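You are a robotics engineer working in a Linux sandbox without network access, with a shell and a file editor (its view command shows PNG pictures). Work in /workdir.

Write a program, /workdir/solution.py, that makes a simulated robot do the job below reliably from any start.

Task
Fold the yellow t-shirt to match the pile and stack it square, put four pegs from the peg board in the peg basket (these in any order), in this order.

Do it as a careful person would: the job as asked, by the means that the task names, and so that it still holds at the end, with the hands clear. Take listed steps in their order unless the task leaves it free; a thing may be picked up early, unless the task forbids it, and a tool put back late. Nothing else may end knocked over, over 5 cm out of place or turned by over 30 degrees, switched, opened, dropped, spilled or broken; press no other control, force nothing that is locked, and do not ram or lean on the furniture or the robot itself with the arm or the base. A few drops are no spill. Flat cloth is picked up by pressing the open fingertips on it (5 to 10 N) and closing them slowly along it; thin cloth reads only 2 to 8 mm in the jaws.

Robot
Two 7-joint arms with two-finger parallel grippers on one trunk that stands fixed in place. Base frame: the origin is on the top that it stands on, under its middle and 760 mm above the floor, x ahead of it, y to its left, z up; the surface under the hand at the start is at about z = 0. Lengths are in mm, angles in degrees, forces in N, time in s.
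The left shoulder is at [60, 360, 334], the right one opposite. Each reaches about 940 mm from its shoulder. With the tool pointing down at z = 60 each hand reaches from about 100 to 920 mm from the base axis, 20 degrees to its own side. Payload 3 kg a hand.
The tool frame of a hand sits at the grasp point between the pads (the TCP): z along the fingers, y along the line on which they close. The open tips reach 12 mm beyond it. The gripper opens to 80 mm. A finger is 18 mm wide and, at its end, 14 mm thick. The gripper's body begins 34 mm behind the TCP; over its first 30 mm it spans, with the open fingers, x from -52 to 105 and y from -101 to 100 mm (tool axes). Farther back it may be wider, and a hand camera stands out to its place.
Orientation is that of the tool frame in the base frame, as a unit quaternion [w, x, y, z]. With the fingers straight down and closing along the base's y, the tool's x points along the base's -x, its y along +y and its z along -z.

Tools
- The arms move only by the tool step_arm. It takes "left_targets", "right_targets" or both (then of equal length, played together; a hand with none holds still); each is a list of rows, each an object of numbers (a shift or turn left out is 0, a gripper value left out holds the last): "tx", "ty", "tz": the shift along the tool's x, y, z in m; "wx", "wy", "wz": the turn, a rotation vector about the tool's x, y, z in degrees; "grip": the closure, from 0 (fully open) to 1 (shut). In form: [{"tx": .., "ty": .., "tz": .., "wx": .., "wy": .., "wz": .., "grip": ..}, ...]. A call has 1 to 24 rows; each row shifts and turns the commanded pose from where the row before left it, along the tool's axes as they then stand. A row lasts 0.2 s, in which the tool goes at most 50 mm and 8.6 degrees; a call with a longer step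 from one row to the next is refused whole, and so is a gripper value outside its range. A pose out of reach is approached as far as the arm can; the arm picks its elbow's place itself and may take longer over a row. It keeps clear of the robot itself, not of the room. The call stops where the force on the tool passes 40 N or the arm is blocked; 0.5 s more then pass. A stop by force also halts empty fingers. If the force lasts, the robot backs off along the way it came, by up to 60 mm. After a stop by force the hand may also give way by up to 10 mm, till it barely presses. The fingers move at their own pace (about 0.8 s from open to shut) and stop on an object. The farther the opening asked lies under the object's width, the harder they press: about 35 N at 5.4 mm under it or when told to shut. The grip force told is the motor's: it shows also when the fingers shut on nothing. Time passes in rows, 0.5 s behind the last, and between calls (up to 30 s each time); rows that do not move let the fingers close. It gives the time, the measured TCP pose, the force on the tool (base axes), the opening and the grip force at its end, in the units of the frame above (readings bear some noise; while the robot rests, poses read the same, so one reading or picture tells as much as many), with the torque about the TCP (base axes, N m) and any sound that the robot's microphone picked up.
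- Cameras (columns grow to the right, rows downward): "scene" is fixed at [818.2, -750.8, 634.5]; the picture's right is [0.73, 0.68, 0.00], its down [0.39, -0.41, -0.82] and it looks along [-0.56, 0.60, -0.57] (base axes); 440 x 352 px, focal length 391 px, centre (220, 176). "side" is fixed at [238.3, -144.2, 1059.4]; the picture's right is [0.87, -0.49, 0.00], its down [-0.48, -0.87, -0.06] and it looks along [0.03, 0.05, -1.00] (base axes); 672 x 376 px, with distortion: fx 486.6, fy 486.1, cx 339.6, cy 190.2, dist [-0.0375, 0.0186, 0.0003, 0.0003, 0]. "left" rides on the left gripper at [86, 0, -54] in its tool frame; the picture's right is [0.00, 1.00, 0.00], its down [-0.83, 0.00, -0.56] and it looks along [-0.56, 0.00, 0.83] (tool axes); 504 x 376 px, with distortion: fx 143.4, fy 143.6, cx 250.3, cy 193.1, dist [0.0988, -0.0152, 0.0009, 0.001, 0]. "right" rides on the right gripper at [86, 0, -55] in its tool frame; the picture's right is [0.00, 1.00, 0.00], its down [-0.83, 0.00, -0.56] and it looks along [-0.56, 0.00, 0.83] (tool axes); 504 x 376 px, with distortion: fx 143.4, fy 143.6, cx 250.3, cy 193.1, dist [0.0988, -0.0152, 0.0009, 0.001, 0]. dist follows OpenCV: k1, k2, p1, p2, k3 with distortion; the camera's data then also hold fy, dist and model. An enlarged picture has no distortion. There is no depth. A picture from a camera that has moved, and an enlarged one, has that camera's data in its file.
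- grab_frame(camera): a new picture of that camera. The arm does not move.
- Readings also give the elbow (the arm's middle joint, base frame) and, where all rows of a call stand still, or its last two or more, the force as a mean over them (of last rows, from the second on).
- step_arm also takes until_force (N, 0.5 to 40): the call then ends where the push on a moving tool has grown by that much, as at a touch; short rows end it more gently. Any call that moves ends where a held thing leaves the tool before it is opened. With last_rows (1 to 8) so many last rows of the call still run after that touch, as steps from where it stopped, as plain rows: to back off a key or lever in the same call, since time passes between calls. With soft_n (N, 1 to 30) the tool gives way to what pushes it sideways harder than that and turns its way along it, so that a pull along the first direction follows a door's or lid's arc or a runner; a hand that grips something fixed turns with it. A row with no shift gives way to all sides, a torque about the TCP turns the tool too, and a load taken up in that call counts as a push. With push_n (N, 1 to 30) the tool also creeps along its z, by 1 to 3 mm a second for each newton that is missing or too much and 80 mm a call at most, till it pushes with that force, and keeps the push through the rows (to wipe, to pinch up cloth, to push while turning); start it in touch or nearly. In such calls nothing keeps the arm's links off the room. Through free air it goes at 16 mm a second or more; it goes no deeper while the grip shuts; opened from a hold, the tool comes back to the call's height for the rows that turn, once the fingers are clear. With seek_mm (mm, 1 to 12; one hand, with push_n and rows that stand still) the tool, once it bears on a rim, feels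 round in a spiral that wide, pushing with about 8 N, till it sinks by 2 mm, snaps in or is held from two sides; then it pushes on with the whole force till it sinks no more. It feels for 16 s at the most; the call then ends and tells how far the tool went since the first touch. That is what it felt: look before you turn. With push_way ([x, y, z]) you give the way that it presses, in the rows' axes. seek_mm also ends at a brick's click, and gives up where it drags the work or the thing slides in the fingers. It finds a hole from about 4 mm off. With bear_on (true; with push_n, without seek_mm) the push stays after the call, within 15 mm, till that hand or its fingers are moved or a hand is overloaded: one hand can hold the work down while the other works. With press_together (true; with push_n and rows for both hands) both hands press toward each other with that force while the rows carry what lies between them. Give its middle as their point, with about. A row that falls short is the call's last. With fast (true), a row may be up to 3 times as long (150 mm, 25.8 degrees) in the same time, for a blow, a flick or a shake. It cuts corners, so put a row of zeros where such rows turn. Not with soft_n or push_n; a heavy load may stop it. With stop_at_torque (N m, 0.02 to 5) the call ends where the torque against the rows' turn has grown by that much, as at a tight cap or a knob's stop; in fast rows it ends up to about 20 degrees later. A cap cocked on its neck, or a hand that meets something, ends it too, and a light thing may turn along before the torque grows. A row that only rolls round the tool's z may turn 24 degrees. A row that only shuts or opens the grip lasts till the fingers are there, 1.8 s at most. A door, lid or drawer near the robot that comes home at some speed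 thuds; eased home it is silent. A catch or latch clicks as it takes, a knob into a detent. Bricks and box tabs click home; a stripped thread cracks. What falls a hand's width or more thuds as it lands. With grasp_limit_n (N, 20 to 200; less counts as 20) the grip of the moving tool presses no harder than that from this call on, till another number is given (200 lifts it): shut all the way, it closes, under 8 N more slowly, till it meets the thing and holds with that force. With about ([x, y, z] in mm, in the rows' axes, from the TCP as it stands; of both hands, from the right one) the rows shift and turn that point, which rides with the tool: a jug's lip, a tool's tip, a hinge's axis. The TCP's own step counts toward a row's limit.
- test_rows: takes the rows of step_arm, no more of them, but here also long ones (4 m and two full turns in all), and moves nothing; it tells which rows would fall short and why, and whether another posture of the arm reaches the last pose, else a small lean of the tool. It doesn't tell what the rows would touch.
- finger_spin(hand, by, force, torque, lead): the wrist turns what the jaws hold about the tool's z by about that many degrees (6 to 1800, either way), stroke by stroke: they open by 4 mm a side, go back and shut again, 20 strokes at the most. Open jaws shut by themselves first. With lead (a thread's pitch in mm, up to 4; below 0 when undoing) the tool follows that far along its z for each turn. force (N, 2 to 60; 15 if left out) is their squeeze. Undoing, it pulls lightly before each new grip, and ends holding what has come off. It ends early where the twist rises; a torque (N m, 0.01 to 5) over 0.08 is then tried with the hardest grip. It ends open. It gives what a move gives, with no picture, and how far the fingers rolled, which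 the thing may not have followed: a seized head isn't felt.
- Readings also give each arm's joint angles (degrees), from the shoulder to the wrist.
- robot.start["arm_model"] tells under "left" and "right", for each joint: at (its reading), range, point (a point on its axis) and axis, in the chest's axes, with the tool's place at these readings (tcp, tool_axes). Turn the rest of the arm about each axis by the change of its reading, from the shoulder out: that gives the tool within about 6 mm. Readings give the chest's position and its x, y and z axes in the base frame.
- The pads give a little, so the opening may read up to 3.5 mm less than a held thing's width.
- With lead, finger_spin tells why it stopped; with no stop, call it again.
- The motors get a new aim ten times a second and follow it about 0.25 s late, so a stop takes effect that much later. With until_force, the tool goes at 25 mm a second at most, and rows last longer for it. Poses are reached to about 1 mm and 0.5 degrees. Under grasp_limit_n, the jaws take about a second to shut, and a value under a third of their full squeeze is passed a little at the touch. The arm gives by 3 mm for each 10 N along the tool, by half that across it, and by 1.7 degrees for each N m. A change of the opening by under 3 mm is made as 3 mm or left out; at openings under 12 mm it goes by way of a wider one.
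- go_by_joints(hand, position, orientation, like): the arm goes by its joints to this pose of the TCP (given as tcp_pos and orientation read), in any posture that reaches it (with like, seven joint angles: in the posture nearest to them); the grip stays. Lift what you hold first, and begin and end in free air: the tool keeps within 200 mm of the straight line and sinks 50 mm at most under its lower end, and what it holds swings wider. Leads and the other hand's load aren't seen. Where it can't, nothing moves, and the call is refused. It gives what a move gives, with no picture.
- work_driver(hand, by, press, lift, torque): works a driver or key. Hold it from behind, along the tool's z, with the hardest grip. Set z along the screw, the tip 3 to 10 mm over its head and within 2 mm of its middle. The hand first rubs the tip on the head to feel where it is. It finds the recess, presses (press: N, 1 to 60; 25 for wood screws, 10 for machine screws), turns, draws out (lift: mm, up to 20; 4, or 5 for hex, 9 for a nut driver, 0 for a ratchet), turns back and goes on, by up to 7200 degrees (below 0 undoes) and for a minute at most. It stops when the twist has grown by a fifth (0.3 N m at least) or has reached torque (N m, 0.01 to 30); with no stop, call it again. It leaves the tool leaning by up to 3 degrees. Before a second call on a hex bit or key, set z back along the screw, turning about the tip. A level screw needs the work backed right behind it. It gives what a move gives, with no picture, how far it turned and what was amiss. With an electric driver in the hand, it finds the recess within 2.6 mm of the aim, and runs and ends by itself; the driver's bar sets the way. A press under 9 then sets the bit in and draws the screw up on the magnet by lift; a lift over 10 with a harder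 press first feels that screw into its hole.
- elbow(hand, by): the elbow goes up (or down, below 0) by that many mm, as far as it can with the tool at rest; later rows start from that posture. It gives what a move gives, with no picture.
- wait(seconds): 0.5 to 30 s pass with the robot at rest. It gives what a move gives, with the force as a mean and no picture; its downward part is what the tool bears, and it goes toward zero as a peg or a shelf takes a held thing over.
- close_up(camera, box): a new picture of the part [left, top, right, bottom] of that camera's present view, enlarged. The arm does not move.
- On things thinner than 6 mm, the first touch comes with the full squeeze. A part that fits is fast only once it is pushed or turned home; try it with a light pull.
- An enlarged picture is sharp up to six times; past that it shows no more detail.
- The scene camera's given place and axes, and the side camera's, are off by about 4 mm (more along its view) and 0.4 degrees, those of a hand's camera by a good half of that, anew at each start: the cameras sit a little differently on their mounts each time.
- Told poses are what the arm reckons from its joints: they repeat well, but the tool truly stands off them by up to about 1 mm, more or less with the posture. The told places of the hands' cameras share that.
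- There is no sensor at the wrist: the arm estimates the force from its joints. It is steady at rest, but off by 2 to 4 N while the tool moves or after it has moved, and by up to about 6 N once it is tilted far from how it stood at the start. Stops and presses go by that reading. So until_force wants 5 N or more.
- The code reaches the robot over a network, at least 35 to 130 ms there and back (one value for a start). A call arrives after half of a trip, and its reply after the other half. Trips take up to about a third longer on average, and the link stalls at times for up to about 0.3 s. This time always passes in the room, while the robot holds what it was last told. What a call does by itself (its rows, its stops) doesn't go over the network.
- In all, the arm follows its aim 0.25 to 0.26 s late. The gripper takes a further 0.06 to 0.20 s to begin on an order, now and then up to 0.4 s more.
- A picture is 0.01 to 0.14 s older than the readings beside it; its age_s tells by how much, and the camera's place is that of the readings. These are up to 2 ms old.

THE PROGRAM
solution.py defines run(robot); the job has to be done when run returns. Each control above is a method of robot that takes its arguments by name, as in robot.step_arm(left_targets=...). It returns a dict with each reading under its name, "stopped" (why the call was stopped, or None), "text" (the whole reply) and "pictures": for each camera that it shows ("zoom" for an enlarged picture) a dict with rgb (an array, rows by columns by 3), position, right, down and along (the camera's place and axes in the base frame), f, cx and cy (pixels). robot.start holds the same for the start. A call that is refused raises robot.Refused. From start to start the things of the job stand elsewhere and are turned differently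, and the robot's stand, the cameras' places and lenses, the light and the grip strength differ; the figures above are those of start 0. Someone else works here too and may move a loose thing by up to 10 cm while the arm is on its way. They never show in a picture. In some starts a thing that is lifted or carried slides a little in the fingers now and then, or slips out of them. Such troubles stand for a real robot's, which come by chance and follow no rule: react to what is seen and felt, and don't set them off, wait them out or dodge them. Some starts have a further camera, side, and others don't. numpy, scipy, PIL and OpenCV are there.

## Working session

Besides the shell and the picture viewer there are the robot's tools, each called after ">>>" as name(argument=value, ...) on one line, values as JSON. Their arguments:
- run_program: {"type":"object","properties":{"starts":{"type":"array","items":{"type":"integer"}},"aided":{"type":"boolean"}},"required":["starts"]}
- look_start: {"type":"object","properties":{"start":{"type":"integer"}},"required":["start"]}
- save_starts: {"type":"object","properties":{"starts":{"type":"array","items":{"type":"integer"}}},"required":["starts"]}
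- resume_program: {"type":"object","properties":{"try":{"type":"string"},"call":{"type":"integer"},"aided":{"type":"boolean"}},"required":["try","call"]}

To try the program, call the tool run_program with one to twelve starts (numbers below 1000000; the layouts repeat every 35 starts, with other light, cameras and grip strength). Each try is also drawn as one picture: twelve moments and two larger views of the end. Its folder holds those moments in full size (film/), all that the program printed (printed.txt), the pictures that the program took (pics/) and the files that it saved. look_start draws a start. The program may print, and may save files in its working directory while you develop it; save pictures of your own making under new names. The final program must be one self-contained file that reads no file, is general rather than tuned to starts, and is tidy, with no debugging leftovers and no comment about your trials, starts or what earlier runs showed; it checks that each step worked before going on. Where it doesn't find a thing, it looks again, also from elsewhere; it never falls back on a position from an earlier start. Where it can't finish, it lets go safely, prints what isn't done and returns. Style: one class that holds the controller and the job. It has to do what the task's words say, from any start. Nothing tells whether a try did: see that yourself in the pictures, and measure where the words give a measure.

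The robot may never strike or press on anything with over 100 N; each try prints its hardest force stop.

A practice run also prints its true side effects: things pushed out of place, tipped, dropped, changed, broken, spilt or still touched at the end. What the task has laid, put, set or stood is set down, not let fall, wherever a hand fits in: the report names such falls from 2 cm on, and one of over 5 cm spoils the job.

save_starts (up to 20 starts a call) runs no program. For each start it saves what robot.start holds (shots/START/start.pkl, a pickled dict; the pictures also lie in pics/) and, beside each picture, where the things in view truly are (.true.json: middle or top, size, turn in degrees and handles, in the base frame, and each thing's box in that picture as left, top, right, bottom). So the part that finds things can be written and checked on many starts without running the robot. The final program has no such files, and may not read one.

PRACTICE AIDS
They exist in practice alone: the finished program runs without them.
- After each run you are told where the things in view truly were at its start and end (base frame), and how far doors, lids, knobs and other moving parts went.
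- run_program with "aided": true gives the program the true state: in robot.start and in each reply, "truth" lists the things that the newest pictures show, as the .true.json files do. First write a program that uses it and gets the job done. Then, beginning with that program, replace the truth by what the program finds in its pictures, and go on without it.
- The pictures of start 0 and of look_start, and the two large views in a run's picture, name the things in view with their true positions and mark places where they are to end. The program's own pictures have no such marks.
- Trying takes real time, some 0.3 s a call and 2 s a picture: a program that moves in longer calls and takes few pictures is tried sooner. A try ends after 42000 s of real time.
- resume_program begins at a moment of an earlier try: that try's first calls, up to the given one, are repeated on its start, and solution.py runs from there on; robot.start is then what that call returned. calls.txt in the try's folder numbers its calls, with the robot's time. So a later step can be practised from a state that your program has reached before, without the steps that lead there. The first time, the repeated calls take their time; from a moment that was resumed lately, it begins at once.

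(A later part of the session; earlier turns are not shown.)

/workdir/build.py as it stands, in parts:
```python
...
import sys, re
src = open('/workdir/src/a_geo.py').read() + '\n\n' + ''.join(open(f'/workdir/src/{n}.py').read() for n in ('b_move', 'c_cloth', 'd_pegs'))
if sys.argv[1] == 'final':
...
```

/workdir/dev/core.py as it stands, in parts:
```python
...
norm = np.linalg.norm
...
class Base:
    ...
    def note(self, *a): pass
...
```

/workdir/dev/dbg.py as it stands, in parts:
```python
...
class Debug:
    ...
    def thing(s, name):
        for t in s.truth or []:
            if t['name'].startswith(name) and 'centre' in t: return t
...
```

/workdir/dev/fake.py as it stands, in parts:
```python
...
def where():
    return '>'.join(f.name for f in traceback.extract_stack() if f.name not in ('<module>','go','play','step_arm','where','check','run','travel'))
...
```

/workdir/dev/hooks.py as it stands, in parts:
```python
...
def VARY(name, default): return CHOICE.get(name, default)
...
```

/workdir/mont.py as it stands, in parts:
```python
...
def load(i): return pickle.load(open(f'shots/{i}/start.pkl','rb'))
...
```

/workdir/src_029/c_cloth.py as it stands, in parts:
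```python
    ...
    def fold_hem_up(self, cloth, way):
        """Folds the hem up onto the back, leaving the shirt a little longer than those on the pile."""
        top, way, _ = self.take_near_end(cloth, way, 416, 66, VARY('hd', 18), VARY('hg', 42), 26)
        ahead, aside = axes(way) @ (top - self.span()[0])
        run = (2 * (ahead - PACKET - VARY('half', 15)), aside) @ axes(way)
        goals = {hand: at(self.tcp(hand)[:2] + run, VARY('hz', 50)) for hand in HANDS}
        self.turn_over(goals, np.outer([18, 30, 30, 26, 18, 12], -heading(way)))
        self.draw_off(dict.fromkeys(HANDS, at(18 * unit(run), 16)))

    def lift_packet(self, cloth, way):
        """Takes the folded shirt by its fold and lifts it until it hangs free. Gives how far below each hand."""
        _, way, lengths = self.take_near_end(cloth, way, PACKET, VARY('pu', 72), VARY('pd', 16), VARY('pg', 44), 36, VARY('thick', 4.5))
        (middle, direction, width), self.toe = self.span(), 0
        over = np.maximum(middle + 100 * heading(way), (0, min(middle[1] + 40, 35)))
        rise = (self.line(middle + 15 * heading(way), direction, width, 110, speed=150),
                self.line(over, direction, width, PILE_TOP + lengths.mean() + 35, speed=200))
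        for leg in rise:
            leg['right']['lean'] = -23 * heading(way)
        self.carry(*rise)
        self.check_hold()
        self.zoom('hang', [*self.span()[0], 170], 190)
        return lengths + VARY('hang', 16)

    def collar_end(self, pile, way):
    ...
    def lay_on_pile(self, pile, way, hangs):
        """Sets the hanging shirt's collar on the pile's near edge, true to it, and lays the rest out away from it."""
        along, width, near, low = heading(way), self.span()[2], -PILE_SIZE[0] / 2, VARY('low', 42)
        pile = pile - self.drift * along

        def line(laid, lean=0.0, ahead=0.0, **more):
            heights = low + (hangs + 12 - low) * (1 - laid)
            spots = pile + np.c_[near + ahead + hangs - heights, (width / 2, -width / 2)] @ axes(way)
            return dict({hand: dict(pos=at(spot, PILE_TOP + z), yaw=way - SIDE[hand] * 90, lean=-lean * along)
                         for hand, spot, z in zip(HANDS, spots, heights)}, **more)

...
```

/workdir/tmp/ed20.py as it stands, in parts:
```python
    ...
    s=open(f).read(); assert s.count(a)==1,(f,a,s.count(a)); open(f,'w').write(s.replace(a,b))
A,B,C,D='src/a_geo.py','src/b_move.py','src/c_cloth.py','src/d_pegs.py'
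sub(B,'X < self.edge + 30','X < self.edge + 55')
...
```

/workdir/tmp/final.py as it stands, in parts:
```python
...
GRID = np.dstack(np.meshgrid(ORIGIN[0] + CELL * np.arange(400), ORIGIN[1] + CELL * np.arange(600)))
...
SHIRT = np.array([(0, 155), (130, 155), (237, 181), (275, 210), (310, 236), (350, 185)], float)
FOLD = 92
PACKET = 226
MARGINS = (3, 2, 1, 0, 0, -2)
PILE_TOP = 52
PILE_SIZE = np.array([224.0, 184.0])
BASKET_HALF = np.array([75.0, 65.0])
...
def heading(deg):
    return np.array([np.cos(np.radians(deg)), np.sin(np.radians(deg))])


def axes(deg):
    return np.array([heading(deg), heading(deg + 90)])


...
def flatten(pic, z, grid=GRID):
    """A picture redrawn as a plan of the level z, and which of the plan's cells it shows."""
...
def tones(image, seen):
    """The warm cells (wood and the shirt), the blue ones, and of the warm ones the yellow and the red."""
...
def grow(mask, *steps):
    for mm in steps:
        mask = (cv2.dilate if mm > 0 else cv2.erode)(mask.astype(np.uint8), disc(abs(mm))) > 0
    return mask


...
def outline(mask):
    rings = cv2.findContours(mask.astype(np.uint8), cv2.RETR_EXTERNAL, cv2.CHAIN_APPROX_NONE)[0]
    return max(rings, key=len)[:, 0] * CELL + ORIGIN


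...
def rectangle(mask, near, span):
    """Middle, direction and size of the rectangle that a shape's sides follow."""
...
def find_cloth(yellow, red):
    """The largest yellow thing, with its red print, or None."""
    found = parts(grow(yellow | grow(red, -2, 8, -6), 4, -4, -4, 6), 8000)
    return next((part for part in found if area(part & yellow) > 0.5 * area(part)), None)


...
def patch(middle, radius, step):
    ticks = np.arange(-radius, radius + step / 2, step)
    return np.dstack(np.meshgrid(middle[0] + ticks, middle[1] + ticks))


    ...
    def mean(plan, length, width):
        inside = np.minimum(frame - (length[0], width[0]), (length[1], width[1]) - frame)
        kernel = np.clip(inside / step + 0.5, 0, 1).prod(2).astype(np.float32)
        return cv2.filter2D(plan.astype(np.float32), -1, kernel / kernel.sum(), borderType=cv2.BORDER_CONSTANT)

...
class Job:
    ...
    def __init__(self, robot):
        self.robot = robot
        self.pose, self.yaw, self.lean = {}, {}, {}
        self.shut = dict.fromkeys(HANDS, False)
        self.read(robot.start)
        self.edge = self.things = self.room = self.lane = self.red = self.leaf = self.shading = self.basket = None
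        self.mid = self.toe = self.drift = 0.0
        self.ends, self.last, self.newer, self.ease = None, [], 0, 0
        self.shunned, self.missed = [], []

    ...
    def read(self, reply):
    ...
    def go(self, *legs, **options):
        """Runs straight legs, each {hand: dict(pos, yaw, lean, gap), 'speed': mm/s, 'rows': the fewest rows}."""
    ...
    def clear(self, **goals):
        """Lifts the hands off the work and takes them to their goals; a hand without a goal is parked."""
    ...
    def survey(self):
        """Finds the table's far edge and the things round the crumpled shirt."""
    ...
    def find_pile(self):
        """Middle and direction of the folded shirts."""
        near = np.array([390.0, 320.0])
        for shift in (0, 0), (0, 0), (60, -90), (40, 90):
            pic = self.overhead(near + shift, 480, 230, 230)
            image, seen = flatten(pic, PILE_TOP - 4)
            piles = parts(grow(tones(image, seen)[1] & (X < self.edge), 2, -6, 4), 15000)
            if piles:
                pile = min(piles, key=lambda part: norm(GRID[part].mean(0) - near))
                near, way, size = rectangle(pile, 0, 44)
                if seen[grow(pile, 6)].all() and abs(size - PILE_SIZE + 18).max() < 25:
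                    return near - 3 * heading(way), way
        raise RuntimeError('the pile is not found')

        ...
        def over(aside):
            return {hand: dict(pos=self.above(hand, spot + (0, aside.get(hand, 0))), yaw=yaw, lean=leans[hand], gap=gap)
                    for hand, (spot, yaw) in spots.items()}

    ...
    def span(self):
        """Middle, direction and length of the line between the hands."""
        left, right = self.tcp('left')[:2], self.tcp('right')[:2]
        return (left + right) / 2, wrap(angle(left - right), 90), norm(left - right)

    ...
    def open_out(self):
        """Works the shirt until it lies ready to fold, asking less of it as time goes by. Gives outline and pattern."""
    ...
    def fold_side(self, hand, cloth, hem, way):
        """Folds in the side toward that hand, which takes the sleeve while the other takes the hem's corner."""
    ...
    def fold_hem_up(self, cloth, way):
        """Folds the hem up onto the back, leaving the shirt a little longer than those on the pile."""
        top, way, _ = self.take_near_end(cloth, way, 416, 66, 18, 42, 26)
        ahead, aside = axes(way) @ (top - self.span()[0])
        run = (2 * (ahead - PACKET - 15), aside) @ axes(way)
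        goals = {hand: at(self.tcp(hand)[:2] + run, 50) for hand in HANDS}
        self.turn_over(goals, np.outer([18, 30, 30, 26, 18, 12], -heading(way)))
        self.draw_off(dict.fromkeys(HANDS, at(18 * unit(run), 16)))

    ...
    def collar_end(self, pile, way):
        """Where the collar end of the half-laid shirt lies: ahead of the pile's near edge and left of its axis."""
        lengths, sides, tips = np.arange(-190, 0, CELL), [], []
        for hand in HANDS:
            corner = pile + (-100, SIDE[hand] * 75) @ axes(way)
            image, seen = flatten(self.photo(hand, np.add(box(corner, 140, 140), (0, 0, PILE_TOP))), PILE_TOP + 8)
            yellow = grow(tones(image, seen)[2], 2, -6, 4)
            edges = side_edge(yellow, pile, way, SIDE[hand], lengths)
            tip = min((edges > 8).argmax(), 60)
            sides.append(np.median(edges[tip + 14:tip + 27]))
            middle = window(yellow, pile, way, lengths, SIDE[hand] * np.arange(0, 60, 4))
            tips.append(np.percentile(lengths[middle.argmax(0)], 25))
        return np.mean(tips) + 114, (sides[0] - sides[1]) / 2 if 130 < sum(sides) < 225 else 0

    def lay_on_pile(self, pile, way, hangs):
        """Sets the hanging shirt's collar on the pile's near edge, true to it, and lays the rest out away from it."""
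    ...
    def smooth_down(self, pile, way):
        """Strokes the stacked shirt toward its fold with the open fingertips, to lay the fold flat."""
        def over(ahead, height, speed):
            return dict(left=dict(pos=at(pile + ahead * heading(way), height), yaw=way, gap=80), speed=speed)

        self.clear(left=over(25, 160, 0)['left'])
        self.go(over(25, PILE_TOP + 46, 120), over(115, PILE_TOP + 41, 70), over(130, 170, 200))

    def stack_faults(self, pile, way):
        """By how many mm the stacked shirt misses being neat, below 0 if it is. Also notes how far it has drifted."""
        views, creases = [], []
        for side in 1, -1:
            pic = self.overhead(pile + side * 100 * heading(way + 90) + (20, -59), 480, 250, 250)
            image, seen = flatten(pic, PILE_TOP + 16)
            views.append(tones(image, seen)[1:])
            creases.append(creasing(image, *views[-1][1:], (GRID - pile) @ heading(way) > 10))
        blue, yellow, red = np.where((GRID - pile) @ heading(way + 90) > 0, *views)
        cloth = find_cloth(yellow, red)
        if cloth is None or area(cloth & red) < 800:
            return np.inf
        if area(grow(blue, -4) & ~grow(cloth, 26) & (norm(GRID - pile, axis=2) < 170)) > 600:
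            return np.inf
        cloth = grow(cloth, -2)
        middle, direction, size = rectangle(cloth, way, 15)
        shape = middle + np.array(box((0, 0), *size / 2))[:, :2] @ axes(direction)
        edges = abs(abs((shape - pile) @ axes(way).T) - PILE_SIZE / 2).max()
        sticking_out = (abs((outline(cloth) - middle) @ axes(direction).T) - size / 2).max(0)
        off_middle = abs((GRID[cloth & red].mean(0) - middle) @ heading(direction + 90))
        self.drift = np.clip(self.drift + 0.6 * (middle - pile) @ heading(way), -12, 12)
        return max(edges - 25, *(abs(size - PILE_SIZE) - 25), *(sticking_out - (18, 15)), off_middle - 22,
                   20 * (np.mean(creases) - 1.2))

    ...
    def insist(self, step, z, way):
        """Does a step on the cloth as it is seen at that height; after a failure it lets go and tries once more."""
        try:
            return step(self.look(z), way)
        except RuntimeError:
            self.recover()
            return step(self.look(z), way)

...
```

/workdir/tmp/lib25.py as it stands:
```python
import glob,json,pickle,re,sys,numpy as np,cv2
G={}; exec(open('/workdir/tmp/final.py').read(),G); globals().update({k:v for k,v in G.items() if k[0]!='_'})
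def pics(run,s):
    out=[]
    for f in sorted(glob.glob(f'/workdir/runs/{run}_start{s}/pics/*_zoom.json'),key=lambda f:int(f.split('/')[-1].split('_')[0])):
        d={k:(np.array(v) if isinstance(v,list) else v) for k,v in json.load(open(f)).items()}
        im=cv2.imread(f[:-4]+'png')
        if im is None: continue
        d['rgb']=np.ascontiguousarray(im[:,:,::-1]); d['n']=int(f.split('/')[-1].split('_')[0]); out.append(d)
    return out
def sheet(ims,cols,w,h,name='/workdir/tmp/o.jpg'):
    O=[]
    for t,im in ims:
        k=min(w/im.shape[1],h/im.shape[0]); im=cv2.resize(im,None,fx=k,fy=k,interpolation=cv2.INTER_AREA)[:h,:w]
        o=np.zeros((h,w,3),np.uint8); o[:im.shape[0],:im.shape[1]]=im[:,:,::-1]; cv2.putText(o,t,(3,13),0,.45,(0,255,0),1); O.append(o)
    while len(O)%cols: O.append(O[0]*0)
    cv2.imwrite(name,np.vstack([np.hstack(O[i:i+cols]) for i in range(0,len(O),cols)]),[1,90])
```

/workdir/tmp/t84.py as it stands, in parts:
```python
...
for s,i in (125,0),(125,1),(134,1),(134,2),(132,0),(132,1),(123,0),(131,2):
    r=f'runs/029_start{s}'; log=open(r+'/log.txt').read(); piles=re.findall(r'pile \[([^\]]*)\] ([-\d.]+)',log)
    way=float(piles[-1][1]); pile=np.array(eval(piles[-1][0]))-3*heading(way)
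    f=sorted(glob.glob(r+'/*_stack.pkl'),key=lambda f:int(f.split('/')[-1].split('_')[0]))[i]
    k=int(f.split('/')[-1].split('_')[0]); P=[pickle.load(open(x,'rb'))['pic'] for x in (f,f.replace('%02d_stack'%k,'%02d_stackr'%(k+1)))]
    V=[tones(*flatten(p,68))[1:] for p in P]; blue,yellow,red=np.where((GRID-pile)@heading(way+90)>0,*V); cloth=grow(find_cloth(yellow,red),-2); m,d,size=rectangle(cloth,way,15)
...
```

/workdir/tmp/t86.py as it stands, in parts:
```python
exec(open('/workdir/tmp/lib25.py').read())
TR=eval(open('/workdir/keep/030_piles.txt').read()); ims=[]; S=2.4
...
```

```bash
cd /workdir; grep -l own_corners runs/024_start41/* 2>/dev/null; grep -h own_corners runs/024_start4[12]/log.txt | cut -c1-420 | tail -6; grep -n "portrait" -A14 dev/hooks.py | head -50
```

```text
runs/024_start41/01_survey.pkl
runs/024_start41/02_spread.pkl
runs/024_start41/03_sleeves.pkl
runs/024_start41/04_hem.pkl
runs/024_start41/05_flip.pkl
runs/024_start41/06_held.pkl
runs/024_start41/07_flip.pkl
runs/024_start41/08_held.pkl
runs/024_start41/09_strip.pkl
runs/024_start41/10_pile.pkl
runs/024_start41/11_packet.pkl
runs/024_start41/12_hang.pkl
runs/024_start41/13_halfl.pkl
runs/024_start41/14_halfr.pkl
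runs/024_start41/15_stack.pkl
runs/024_start41/16_stackr.pkl
runs/024_start41/17_oblique.pkl
runs/024_start41/18_pegs.pkl
runs/024_start41/19_pegs.pkl
runs/024_start41/20_close.pkl
runs/024_start41/21_recheck.pkl
runs/024_start41/22_pegs.pkl
runs/024_start41/23_pegs.pkl
runs/024_start41/24_close.pkl
runs/024_start41/25_recheck.pkl
runs/024_start41/26_pegs.pkl
runs/024_start41/27_pegs.pkl
runs/024_start41/28_close.pkl
runs/024_start41/29_recheck.pkl
runs/024_start41/30_pegs.pkl
runs/024_start41/31_pegs.pkl
runs/024_start41/32_pegs.pkl
runs/024_start41/33_pegs.pkl
runs/024_start41/34_close.pkl
runs/024_start41/35_pegs.pkl
runs/024_start41/36_pegs.pkl
runs/024_start41/37_close.pkl
runs/024_start41/38_recheck.pkl
runs/024_start41/39_pegs.pkl
runs/024_start41/40_pegs.pkl
runs/024_start41/log.txt
runs/024_start41/solution.py
    TRUE {'centre': [450.0, 324.0, 68.0], 'corners': [[299.0, 366.0, 55.0], [361.0, 210.0, 57.0], [571.0, 284.0, 76.0], [516.0, 433.0, 72.0]], 'top_z': 94.0, 'own_corners': [[412.0, 264.0, 56.0], [381.0, 336.0, 57.0], [366.0, 347.0, 68.0], [423.0, 280.0, 70.0]], 'lies_open': 0.29, 'neck': [327.0, 284.0, 54.0]} None
    TRUE {'centre': [442.0, 287.0, 69.0], 'corners': [[301.0, 258.0, 48.0], [499.0, 175.0, 77.0], [562.0, 327.0, 67.0], [370.0, 416.0, 60.0]], 'top_z': 93.0, 'own_corners': [[380.0, 270.0, 54.0], [414.0, 379.0, 53.0], [396.0, 327.0, 52.0], [430.0, 257.0, 65.0]], 'lies_open': 0.29, 'neck': [322.0, 332.0, 44.0]} None
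    TRUE {'centre': [438.0, 294.0, 63.0], 'corners': [[285.0, 270.0, 33.0], [500.0, 166.0, 67.0], [566.0, 326.0, 71.0], [353.0, 427.0, 32.0]], 'top_z': 90.0, 'own_corners': [[380.0, 260.0, 56.0], [431.0, 362.0, 59.0], [393.0, 377.0, 55.0], [361.0, 283.0, 52.0]], 'lies_open': 0.31, 'neck': [325.0, 345.0, 26.0]} None
69:    def portrait(s, pile, way):
70-        s.note('TRUE', s.thing('yellow'), s.thing('folded blue'))
71-        if DRY: return
72-        try:
73-            s.clear(left=dict(pos=at(pile+[120, -190], 170), yaw=-125, lean=(0, 0), gap=70)); s.keep('oblique', s.photo('left', [at(pile+[x, y], z) for x in (-130, 130) for y in (-130, 130) for z in (0, 90)]))
74-            s.clear(left=dict(pos=np.array([420, 480, 520]), yaw=-90)); s.zoom('final', [*pile, 60], 140)
75-        except RuntimeError: s.blame()
76-DRY = False
```

```bash
cd /workdir; cat > tmp/t87.py <<'E'
exec(open('/workdir/tmp/lib25.py').read())
ims=[];S=1.2;rows=[]
for r in sorted(glob.glob('/workdir/runs/024_start*'))+sorted(glob.glob('/workdir/runs/021_start*')):
    try: log=open(r+'/log.txt').read()
    except Exception: continue
    T=[eval(t) for t in re.findall(r"TRUE (\{'centre.*?\}) ",log)]
    piles=re.findall(r'pile \[([^\]]*)\] ([-\d.]+)',log)
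    F=sorted(glob.glob(r+'/*_stack.pkl'),key=lambda f:int(f.split('/')[-1].split('_')[0]))
    if not T or len(T)!=len(F): continue
    way=float(piles[-1][1]); pile=np.array(eval(piles[-1][0]))-3*heading(way)
    for t,f in zip(T,F):
        k=int(f.split('/')[-1].split('_')[0])
        try: a,b=[pickle.load(open(x,'rb'))['pic'] for x in (f,f.replace('%02d_stack'%k,'%02d_stackr'%(k+1)))]
        except Exception: continue
        V=[tones(*flatten(p,68))[1:] for p in (a,b)]
        blue,yellow,red=np.where((GRID-pile)@heading(way+90)>0,*V); c=find_cloth(yellow,red)
        if c is None: continue
        cloth=grow(c,-2); m,d,size=rectangle(cloth,way,15); L=(outline(cloth)-m)@axes(d).T
        C=np.array(t['corners']); Cl=(C[:,:2]-pile)@axes(way).T; e=norm(np.roll(C[:,:2],1,0)-C[:,:2],axis=1)
        nk=(np.array(t['neck'][:2])-pile)@axes(way).T; own=(np.array(t['own_corners'])[:,:2]-pile)@axes(way).T
        print(r[-11:],'body',size.round(),'hull',np.ptp(L,axis=0).round(),'true sides',np.sort(e).round(),'z',C[:,2],'top',t['top_z'],'cz',t['centre'][2],'neck',nk.round(),t['neck'][2],'own v',own[:,0].round())
        if len(ims)<12:
            g=pile+patch((0,0),160,1/S)@axes(way); A,B=(flatten(p,68,g)[0].astype(np.uint8) for p in (a,b)); n=len(A)//2; im=np.ascontiguousarray(np.vstack([B[:n],A[n:]]))
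            px=lambda p:tuple(int(x) for x in (np.array(p)+160)*S)
            cv2.rectangle(im,px((-108,-88)),px((108,88)),(255,255,255),1)
            for p in Cl: cv2.circle(im,px(p),4,(0,255,255),-1)
            for p in own: cv2.circle(im,px(p),4,(0,0,255),-1)
            cv2.circle(im,px(nk),4,(255,0,255),-1)
            ims.append((r[-7:],im[::-1]))
sheet(ims,4,385,385)
E
python3 tmp/t87.py
```

```text
024_start41 body [232. 178.] hull [246. 194.] true sides [159. 168. 223. 227.] z [55. 57. 76. 72.] top 94.0 cz 68.0 neck [-112.   -2.] 54.0 own v [-38. -44. -55. -22.]
024_start42 body [222. 177.] hull [233. 196.] true sides [165. 172. 212. 215.] z [48. 77. 67. 60.] top 93.0 cz 69.0 neck [-116.  -19.] 44.0 own v [-36. -54. -47.  14.]
024_start42 body [233. 180.] hull [248. 192.] true sides [171. 173. 236. 239.] z [33. 67. 71. 32.] top 90.0 cz 63.0 neck [-119.   -6.] 26.0 own v [-32. -31. -72. -59.]
024_start44 body [227. 192.] hull [249. 208.] true sides [168. 175. 202. 215.] z [58. 68. 58. 62.] top 92.0 cz 66.0 neck [-118.    7.] 54.0 own v [-66. -50. -16. -51.]
024_start46 body [216. 198.] hull [234. 213.] true sides [155. 180. 214. 217.] z [50. 59. 73. 82.] top 92.0 cz 67.0 neck [-107.   31.] 53.0 own v [-82. -67. -37. -41.]
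024_start46 body [211. 181.] hull [225. 192.] true sides [158. 184. 197. 200.] z [54. 67. 79. 76.] top 88.0 cz 66.0 neck [-98.  -4.] 53.0 own v [-70. -80. -28. -39.]
024_start47 body [232. 180.] hull [240. 202.] true sides [144. 159. 223. 241.] z [39. 72. 60. 60.] top 98.0 cz 68.0 neck [-121.   -9.] 46.0 own v [-23.  -6. -52. -55.]
024_start47 body [225. 178.] hull [235. 192.] true sides [168. 177. 212. 228.] z [41. 63. 81. 52.] top 90.0 cz 67.0 neck [-123.    5.] 38.0 own v [-56. -45. -54. -60.]
024_start50 body [217. 175.] hull [229. 183.] true sides [157. 163. 212. 214.] z [44. 72. 75. 59.] top 92.0 cz 68.0 neck [-117.  -15.] 41.0 own v [-77. -52. -72. -50.]
024_start50 body [230. 185.] hull [246. 200.] true sides [163. 185. 221. 228.] z [51. 66. 60. 52.] top 92.0 cz 67.0 neck [-117.   14.] 40.0 own v [-60. -13. -61. -55.]
024_start54 body [224. 183.] hull [240. 203.] true sides [149. 180. 197. 221.] z [49. 81. 81. 52.] top 94.0 cz 67.0 neck [-117.   -4.] 44.0 own v [-69. -45. -46. -28.]
024_start54 body [231. 166.] hull [245. 187.] true sides [152. 173. 198. 226.] z [52. 77. 77. 57.] top 91.0 cz 68.0 neck [-112.    8.] 52.0 own v [-71. -45. -60. -30.]
024_start56 body [246. 193.] hull [258. 207.] true sides [171. 189. 227. 245.] z [54. 45. 76. 81.] top 91.0 cz 66.0 neck [-123.    0.] 37.0 own v [ -5.  -6. -51. -47.]
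024_start56 body [242. 179.] hull [263. 193.] true sides [168. 170. 214. 222.] z [68. 49. 66. 73.] top 97.0 cz 68.0 neck [-107.  -21.] 54.0 own v [ -7. -11. -42. -14.]
024_start56 body [236. 172.] hull [253. 186.] true sides [157. 171. 223. 240.] z [54. 52. 74. 70.] top 91.0 cz 67.0 neck [-125.    6.] 39.0 own v [-39. -44. -58. -65.]
024_start61 body [223. 179.] hull [238. 196.] true sides [155. 166. 202. 220.] z [62. 69. 62. 49.] top 102.0 cz 69.0 neck [-120.    6.] 50.0 own v [-49. -53. -41.   3.]
024_start63 body [236. 178.] hull [250. 193.] true sides [158. 164. 222. 229.] z [47. 79. 75. 51.] top 92.0 cz 68.0 neck [-128.  -11.] 40.0 own v [-37. -22. -64.   9.]
024_start73 body [220. 181.] hull [231. 194.] true sides [166. 184. 212. 212.] z [45. 72. 85. 37.] top 90.0 cz 67.0 neck [-118.    2.] 33.0 own v [-61. -50. -45. -42.]
024_start74 body [228. 186.] hull [243. 201.] true sides [158. 163. 184. 248.] z [62. 57. 66. 87.] top 92.0 cz 68.0 neck [-111.  -15.] 53.0 own v [-36. -40. -66. -26.]
024_start74 body [227. 170.] hull [238. 184.] true sides [159. 164. 211. 220.] z [54. 46. 81. 59.] top 91.0 cz 68.0 neck [-119.  -17.] 50.0 own v [-67. -45. -49. -48.]
```

View /workdir/tmp/o.jpg

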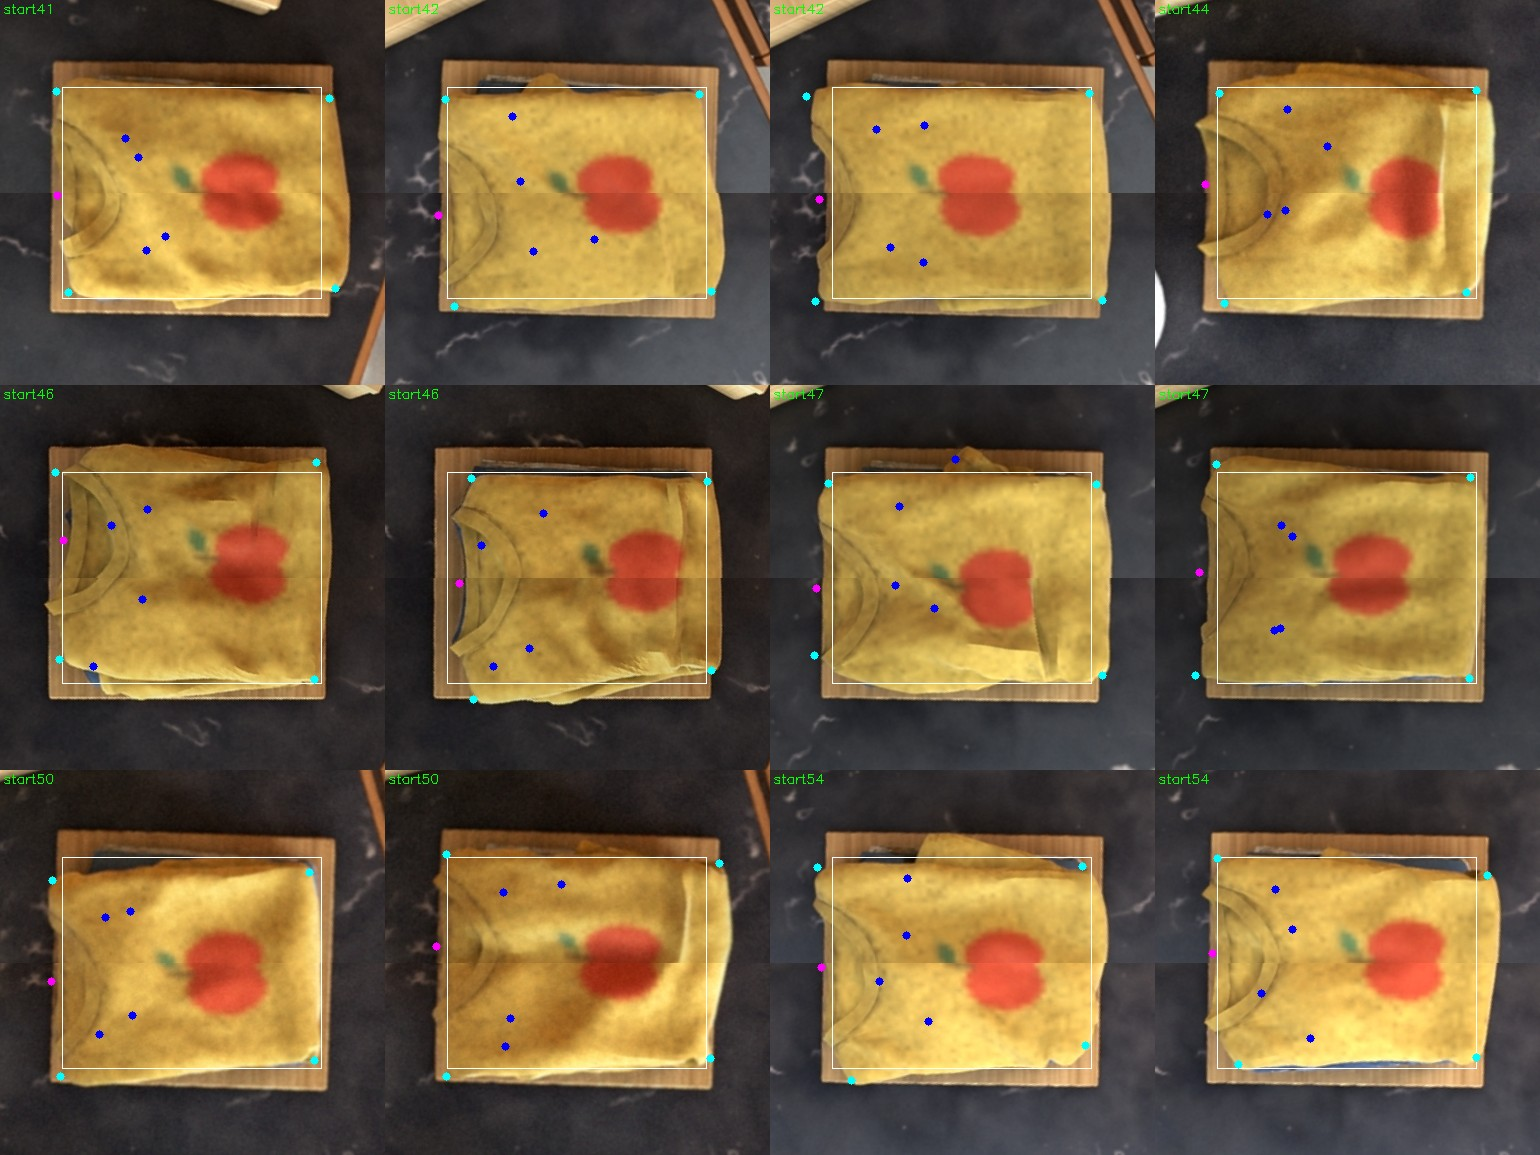

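```bash
cd /workdir; python3 - <<'E'
import re
def sub(f,*pairs):
    s=open(f).read()
    for a,b in pairs:
        assert s.count(a)==1,(f,a,s.count(a)); s=s.replace(a,b)
    open(f,'w').write(s)
sub('src/a_geo.py',('FOLD = 92','FOLD = 90'),('PACKET = 226','PACKET = 213'),('np.array([224.0, 184.0])','np.array([216.0, 176.0])'))
sub('src/b_move.py',('abs(size - PILE_SIZE + 18)','abs(size - PILE_SIZE + 10)'),
    ('self.mid = self.toe = self.drift = 0.0','self.mid = self.toe = self.drift = self.trim = 0.0'))
sub('src/c_cloth.py',
 ('"""Folds the hem up onto the back, leaving the shirt a little longer than those on the pile."""','"""Folds the hem up onto the back, as far as the collar."""'),
 ("ahead - PACKET - VARY('half', 15)","ahead - PACKET + self.trim - VARY('half', 15)"),
 ("        return lengths + VARY('hang', 16)\n","        hem_past_collar = np.clip(lengths.mean() + 6 - PACKET + self.trim, 0, 14)\n        return lengths - hem_past_collar + VARY('hang', 16)\n"),
 ("np.mean(tips) + 114,","np.mean(tips) + PILE_SIZE[0] / 2,"),
 ("self.span()[2], -PILE_SIZE[0] / 2, VARY","self.span()[2], 3 - PILE_SIZE[0] / 2, VARY"),
 ("self.clear(left=over(25, 160, 0)['left'])","self.clear(left=over(20, 160, 0)['left'])"),
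 ("self.go(over(25, PILE_TOP + 46, 120), over(115, PILE_TOP + 41, 70), over(130, 170, 200))","self.go(over(20, PILE_TOP + 46, 120), over(109, PILE_TOP + 41, 70), over(124, 170, 200))"),
 ("Also notes how far it has drifted.","Notes how to mend its place and length."),
 ("By how many mm the stacked shirt misses being neat, below 0 if it is.","By how many mm the stacked shirt misses being neat, below 0 if it is."),
 ("-12, 12)\n        self.note('stack'","-12, 12)\n        self.trim = np.clip(self.trim + 0.5 * (size[0] - PILE_SIZE[0]), -8, 8)\n        self.note('stack'"),
 ("max(edges - 25, *(abs(size - PILE_SIZE) - 25),","max(edges - 23, *(abs(size - PILE_SIZE) - 15),"))
E
cat > dev/v31.py <<'E'
def variant(st): return {'looks': 8}
def main(j):
    j.zoom=lambda *a: None
    j.survey()
    cloth, shape = j.open_out()
    for hand in 'left', 'right', 'left':
        cloth = j.fold_side(hand, cloth, shape['hem'], shape['way'])
    j.insist(j.fold_hem_up, 12, shape['way'])
    pile = j.find_pile()
    j.lay_on_pile(*pile, j.insist(j.lift_packet, 22, shape['way']))
    j.smooth_down(*pile)
    j.portrait=lambda *a: j.note('TRUE', j.thing('yellow'), j.thing('folded blue'))
    j.note('RESULT', j.stack_faults(*pile))
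E
python3 build.py final tmp/final.py; awk 'length>120' tmp/final.py; diff keep/final_030.py tmp/final.py; python3 build.py dev dev/v31.py; cat tmp/dry10.py; 
for d in runs/029_start* runs/026_start*; do echo -n "${d:14} $(grep -n -m1 -E '^ *shape ' $d/log.txt | cut -d: -f1) $(awk '/^ *look /{n++} /^ *shape /{print n; exit}' $d/log.txt) | "; done
```

```text
1374 lines
        """By how many mm the stacked shirt misses being neat, below 0 if it is. Notes how to mend its place and length."""
32,33c32,33
< FOLD = 92
< PACKET = 226
---
> FOLD = 90
> PACKET = 213
36c36
< PILE_SIZE = np.array([224.0, 184.0])
---
> PILE_SIZE = np.array([216.0, 176.0])
381c381
<         self.mid = self.toe = self.drift = 0.0
---
>         self.mid = self.toe = self.drift = self.trim = 0.0
593c593
<                 if seen[grow(pile, 6)].all() and abs(size - PILE_SIZE + 18).max() < 25:
---
>                 if seen[grow(pile, 6)].all() and abs(size - PILE_SIZE + 10).max() < 25:
1021c1021
<         """Folds the hem up onto the back, leaving the shirt a little longer than those on the pile."""
---
>         """Folds the hem up onto the back, as far as the collar."""
1024c1024
<         run = (2 * (ahead - PACKET - 15), aside) @ axes(way)
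---
>         run = (2 * (ahead - PACKET + self.trim - 15), aside) @ axes(way)
1040c1040,1041
<         return lengths + 16
---
>         hem_past_collar = np.clip(lengths.mean() + 6 - PACKET + self.trim, 0, 14)
>         return lengths - hem_past_collar + 16
1054c1055
<         return np.mean(tips) + 114, (sides[0] - sides[1]) / 2 if 130 < sum(sides) < 225 else 0
---
>         return np.mean(tips) + PILE_SIZE[0] / 2, (sides[0] - sides[1]) / 2 if 130 < sum(sides) < 225 else 0
1058c1059
<         along, width, near, low = heading(way), self.span()[2], -PILE_SIZE[0] / 2, 42
---
>         along, width, near, low = heading(way), self.span()[2], 3 - PILE_SIZE[0] / 2, 42
1091,1092c1092,1093
<         self.clear(left=over(25, 160, 0)['left'])
<         self.go(over(25, PILE_TOP + 46, 120), over(115, PILE_TOP + 41, 70), over(130, 170, 200))
---
>         self.clear(left=over(20, 160, 0)['left'])
>         self.go(over(20, PILE_TOP + 46, 120), over(109, PILE_TOP + 41, 70), over(124, 170, 200))
1095c1096
<         """By how many mm the stacked shirt misses being neat, below 0 if it is. Also notes how far it has drifted."""
---
>         """By how many mm the stacked shirt misses being neat, below 0 if it is. Notes how to mend its place and length."""
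1115c1116,1117
<         return max(edges - 25, *(abs(size - PILE_SIZE) - 25), *(sticking_out - (18, 15)), off_middle - 22,
---
>         self.trim = np.clip(self.trim + 0.5 * (size[0] - PILE_SIZE[0]), -8, 8)
>         return max(edges - 23, *(abs(size - PILE_SIZE) - 15), *(sticking_out - (18, 15)), off_middle - 22,
1521 lines
import sys,os,pickle,glob,json,numpy as np,cv2
sys.path[:0]=['/workdir','/workdir/dev']; os.chdir('/workdir/tmp/dry')
from fake import Fake; import solution as S; from solution import *
S.DRY=True
def poly(P):
    m=np.zeros(GRID.shape[:2],np.uint8); cv2.fillPoly(m,[np.round((np.array(P)-ORIGIN)/CELL).astype(np.int32)],1); return m>0
half=[(0,155),(260,155),(237,181),(310,236),(390,130),(420,55)]
for run,pile in (('008_start9',((320,387),-17)),('008_start1',((347,385),-9)),('008_start26',((395,399),-24)),('008_start4',((369,343),31)),('009_start19',((378,377),17))):
    st=int(run[9:]); d=pickle.load(open(f'/workdir/runs/{run}/01_survey.pkl','rb'))
    r=Fake(st,lambda s,c:(d['pic'],d['truth'])); j=Job(r); j.keep=lambda *a,**k:None; j.survey(); print('==',st,j.edge,j.lane)
    m=j.look(); r.taut=440; j.shake(m,None,False); j.look(); r.taut=1e9; print('spread',r.r['time_s'])
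    j.turn(np.array([340,j.mid+140]),np.array([350,j.mid-140])); j.look(); print('turn',r.r['time_s'],j.ends)
    j.lay_by_hem(j.ends[1],j.ends[0]); j.look(); print('lay',r.r['time_s'],j.ends)
    j.lay_by_hem(*j.ends); j.look(); print('lay2',r.r['time_s'],j.ends)
    e=j.ends
    way=angle(e[0]-e[1])-90; o=np.mean(e,0)-12*heading(way); m=poly([o+(v,u)@axes(way) for v,u in half]+[o+(v,-u)@axes(way) for v,u in half[::-1]])
    U=(GRID-o)@heading(way+90); V=(GRID-o)@heading(way); ms=[m&(U<93),m&(abs(U)<93),m&(abs(U)<93)&(V>180)]
    def look(z=0): j.overhead((360,j.mid),560,300,300); return ms.pop(0)
    j.look=look
    for h in HANDS: m=j.fold_side(h,m,o,way)
    print('flips',r.r['time_s']); j.fold_hem_up(m,way); j.overhead(pile[0],480,230,230); j.lay_on_pile(np.array(pile[0],float),pile[1],j.lift_packet(j.look(),way)); j.portrait=lambda *a:None; j.smooth_down(np.array(pile[0],float),pile[1]); j.stack_faults(np.array(pile[0],float),pile[1]); print("stack",r.r['time_s']); j.take_back(np.array(pile[0],float),pile[1]); print('back',r.r['time_s'])
123 107 5 | 124 120 8 | 125 155 8 | 126 68 3 | 127 100 7 | 128 74 3 | 129 70 3 | 130 69 3 | 131 106 5 | 132 85 4 | 133 80 4 | 134 92 5 | 107 90 4 | 112 131 7 | 113 80 4 | 114 234 14 | 115 165 9 | 116 211 12 | 117 131 8 | 118 138 7 | 119 110 6 | 120 70 3 | 121 174 10 | 122 102 6 | 
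```

```bash
cd /workdir; sed -i 's/"""By how many mm the stacked shirt misses being neat, below 0 if it is. Notes how to mend its place and length."""/"""By how many mm the stacked shirt misses being neat, below 0 if it is. Notes its drift and excess length."""/' src/c_cloth.py; python3 build.py final tmp/final.py; awk 'length>120' tmp/final.py; python3 build.py dev dev/v31.py; timeout 550 python3 tmp/dry10.py 2>&1 | cut -c1-150 | grep -v '^ ' | tail -45; grep -ciE "short|TROUBLE" tmp/dry/log.txt; grep -iE "short|TROUBLE" tmp/dry/log.txt | head
```

```text
1374 lines
1521 lines
CLOSE lay_on_pile 21 arms L2 R3 [array([373., 446., 281.]), array([331., 308., 280.])]
stack 186.94999999999996
back 187.99999999999997
== 1 624.0 (np.float64(-300.0), np.float64(184.0))
spread 24.6
turn 42.3 [array([530.08934107,  41.99986992]), array([249.91077033,  41.99986347])]
lay 62.4 [array([237.35251181, 143.78179233]), array([ 186.64730083, -143.78157186])]
lay2 84.14999999999999 [array([237.35245752, 143.78156348]), array([ 186.64733339, -143.78154047])]
JOINTS fold_side>look>overhead>clear>repose>go_by_joints left [340. -68. 560.] [ 60.   4.  -0.  78.  -8. 111. -32.] 0
flips 122.49999999999997
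stack 183.89999999999998
back 184.95
== 26 624.0 (np.float64(-190.0), np.float64(250.0))
spread 26.650000000000006
turn 43.300000000000004 [array([249.91080405, -68.99985682]), array([530.08924868, -69.00000936])]
lay 63.2 [array([232.31949567, 189.57931904]), array([191.68076544, -99.57915499])]
lay2 82.5 [array([232.31949612, 189.57925986]), array([191.68065793, -99.57915892])]
JOINTS fold_side>look>overhead>clear>repose>go_by_joints left [340.  21. 560.] [ 54. -11.   0.  95.  -9. 108. -37.] 0
flips 120.99999999999999
CLOSE lay_on_pile>carry 24 arms L2 R3 [array([409., 472., 304.]), array([350., 340., 304.])]
CLOSE lay_on_pile 13 arms L2 R3 [array([317., 512., 304.]), array([259., 381., 304.])]
CLOSE lay_on_pile 18 arms L2 R3 [array([498., 432., 107.]), array([439., 301., 107.])]
CLOSE lay_on_pile>set_jaws 20 arms L2 R3 [array([509., 427.,  94.]), array([451., 295.,  94.])]
CLOSE lay_on_pile 13 arms L2 R3 [array([455., 451., 283.]), array([397., 319., 283.])]
stack 181.6
back 182.65
== 4 570.0 (np.float64(-240.0), np.float64(252.0))
spread 25.400000000000002
turn 43.3 [array([249.91074389, -92.99996318]), array([530.08919567, -92.99989449])]
lay 63.39999999999999 [array([192.00024162, 145.99998919]), array([ 192.00023941, -145.99974383])]
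lay2 85.14999999999998 [array([192.00008506, 146.00015078]), array([ 192.00004736, -146.00014372])]
JOINTS fold_side>look>overhead>clear>repose>go_by_joints right [ 400. -400.  340.] [ -7. -38.   0. 153.   0.  65. -87.] 0
JOINTS fold_side>look>overhead>clear>repose>go_by_joints left [340.  -3. 560.] [ 56.  -7.   0.  91.  -9. 108. -35.] 0
flips 123.84999999999994
stack 184.24999999999994
back 185.29999999999995
== 19 624.0 (np.float64(-280.0), np.float64(146.0))
spread 25.000000000000004
turn 42.699999999999996 [array([530.08929269,  35.00001688]), array([249.91073305,  34.9999731 ])]
lay 62.599999999999994 [array([237.35240076, 143.78185875]), array([ 186.64749197, -143.78179387])]
lay2 81.89999999999999 [array([237.35245915, 143.7818298 ]), array([ 186.64748772, -143.78178254])]
JOINTS fold_side>look>overhead>clear>repose>go_by_joints left [340. -75. 560.] [ 61.   5.  -0.  77.  -8. 111. -31.] 0
flips 123.74999999999996
stack 185.34999999999997
back 186.39999999999998
0
```

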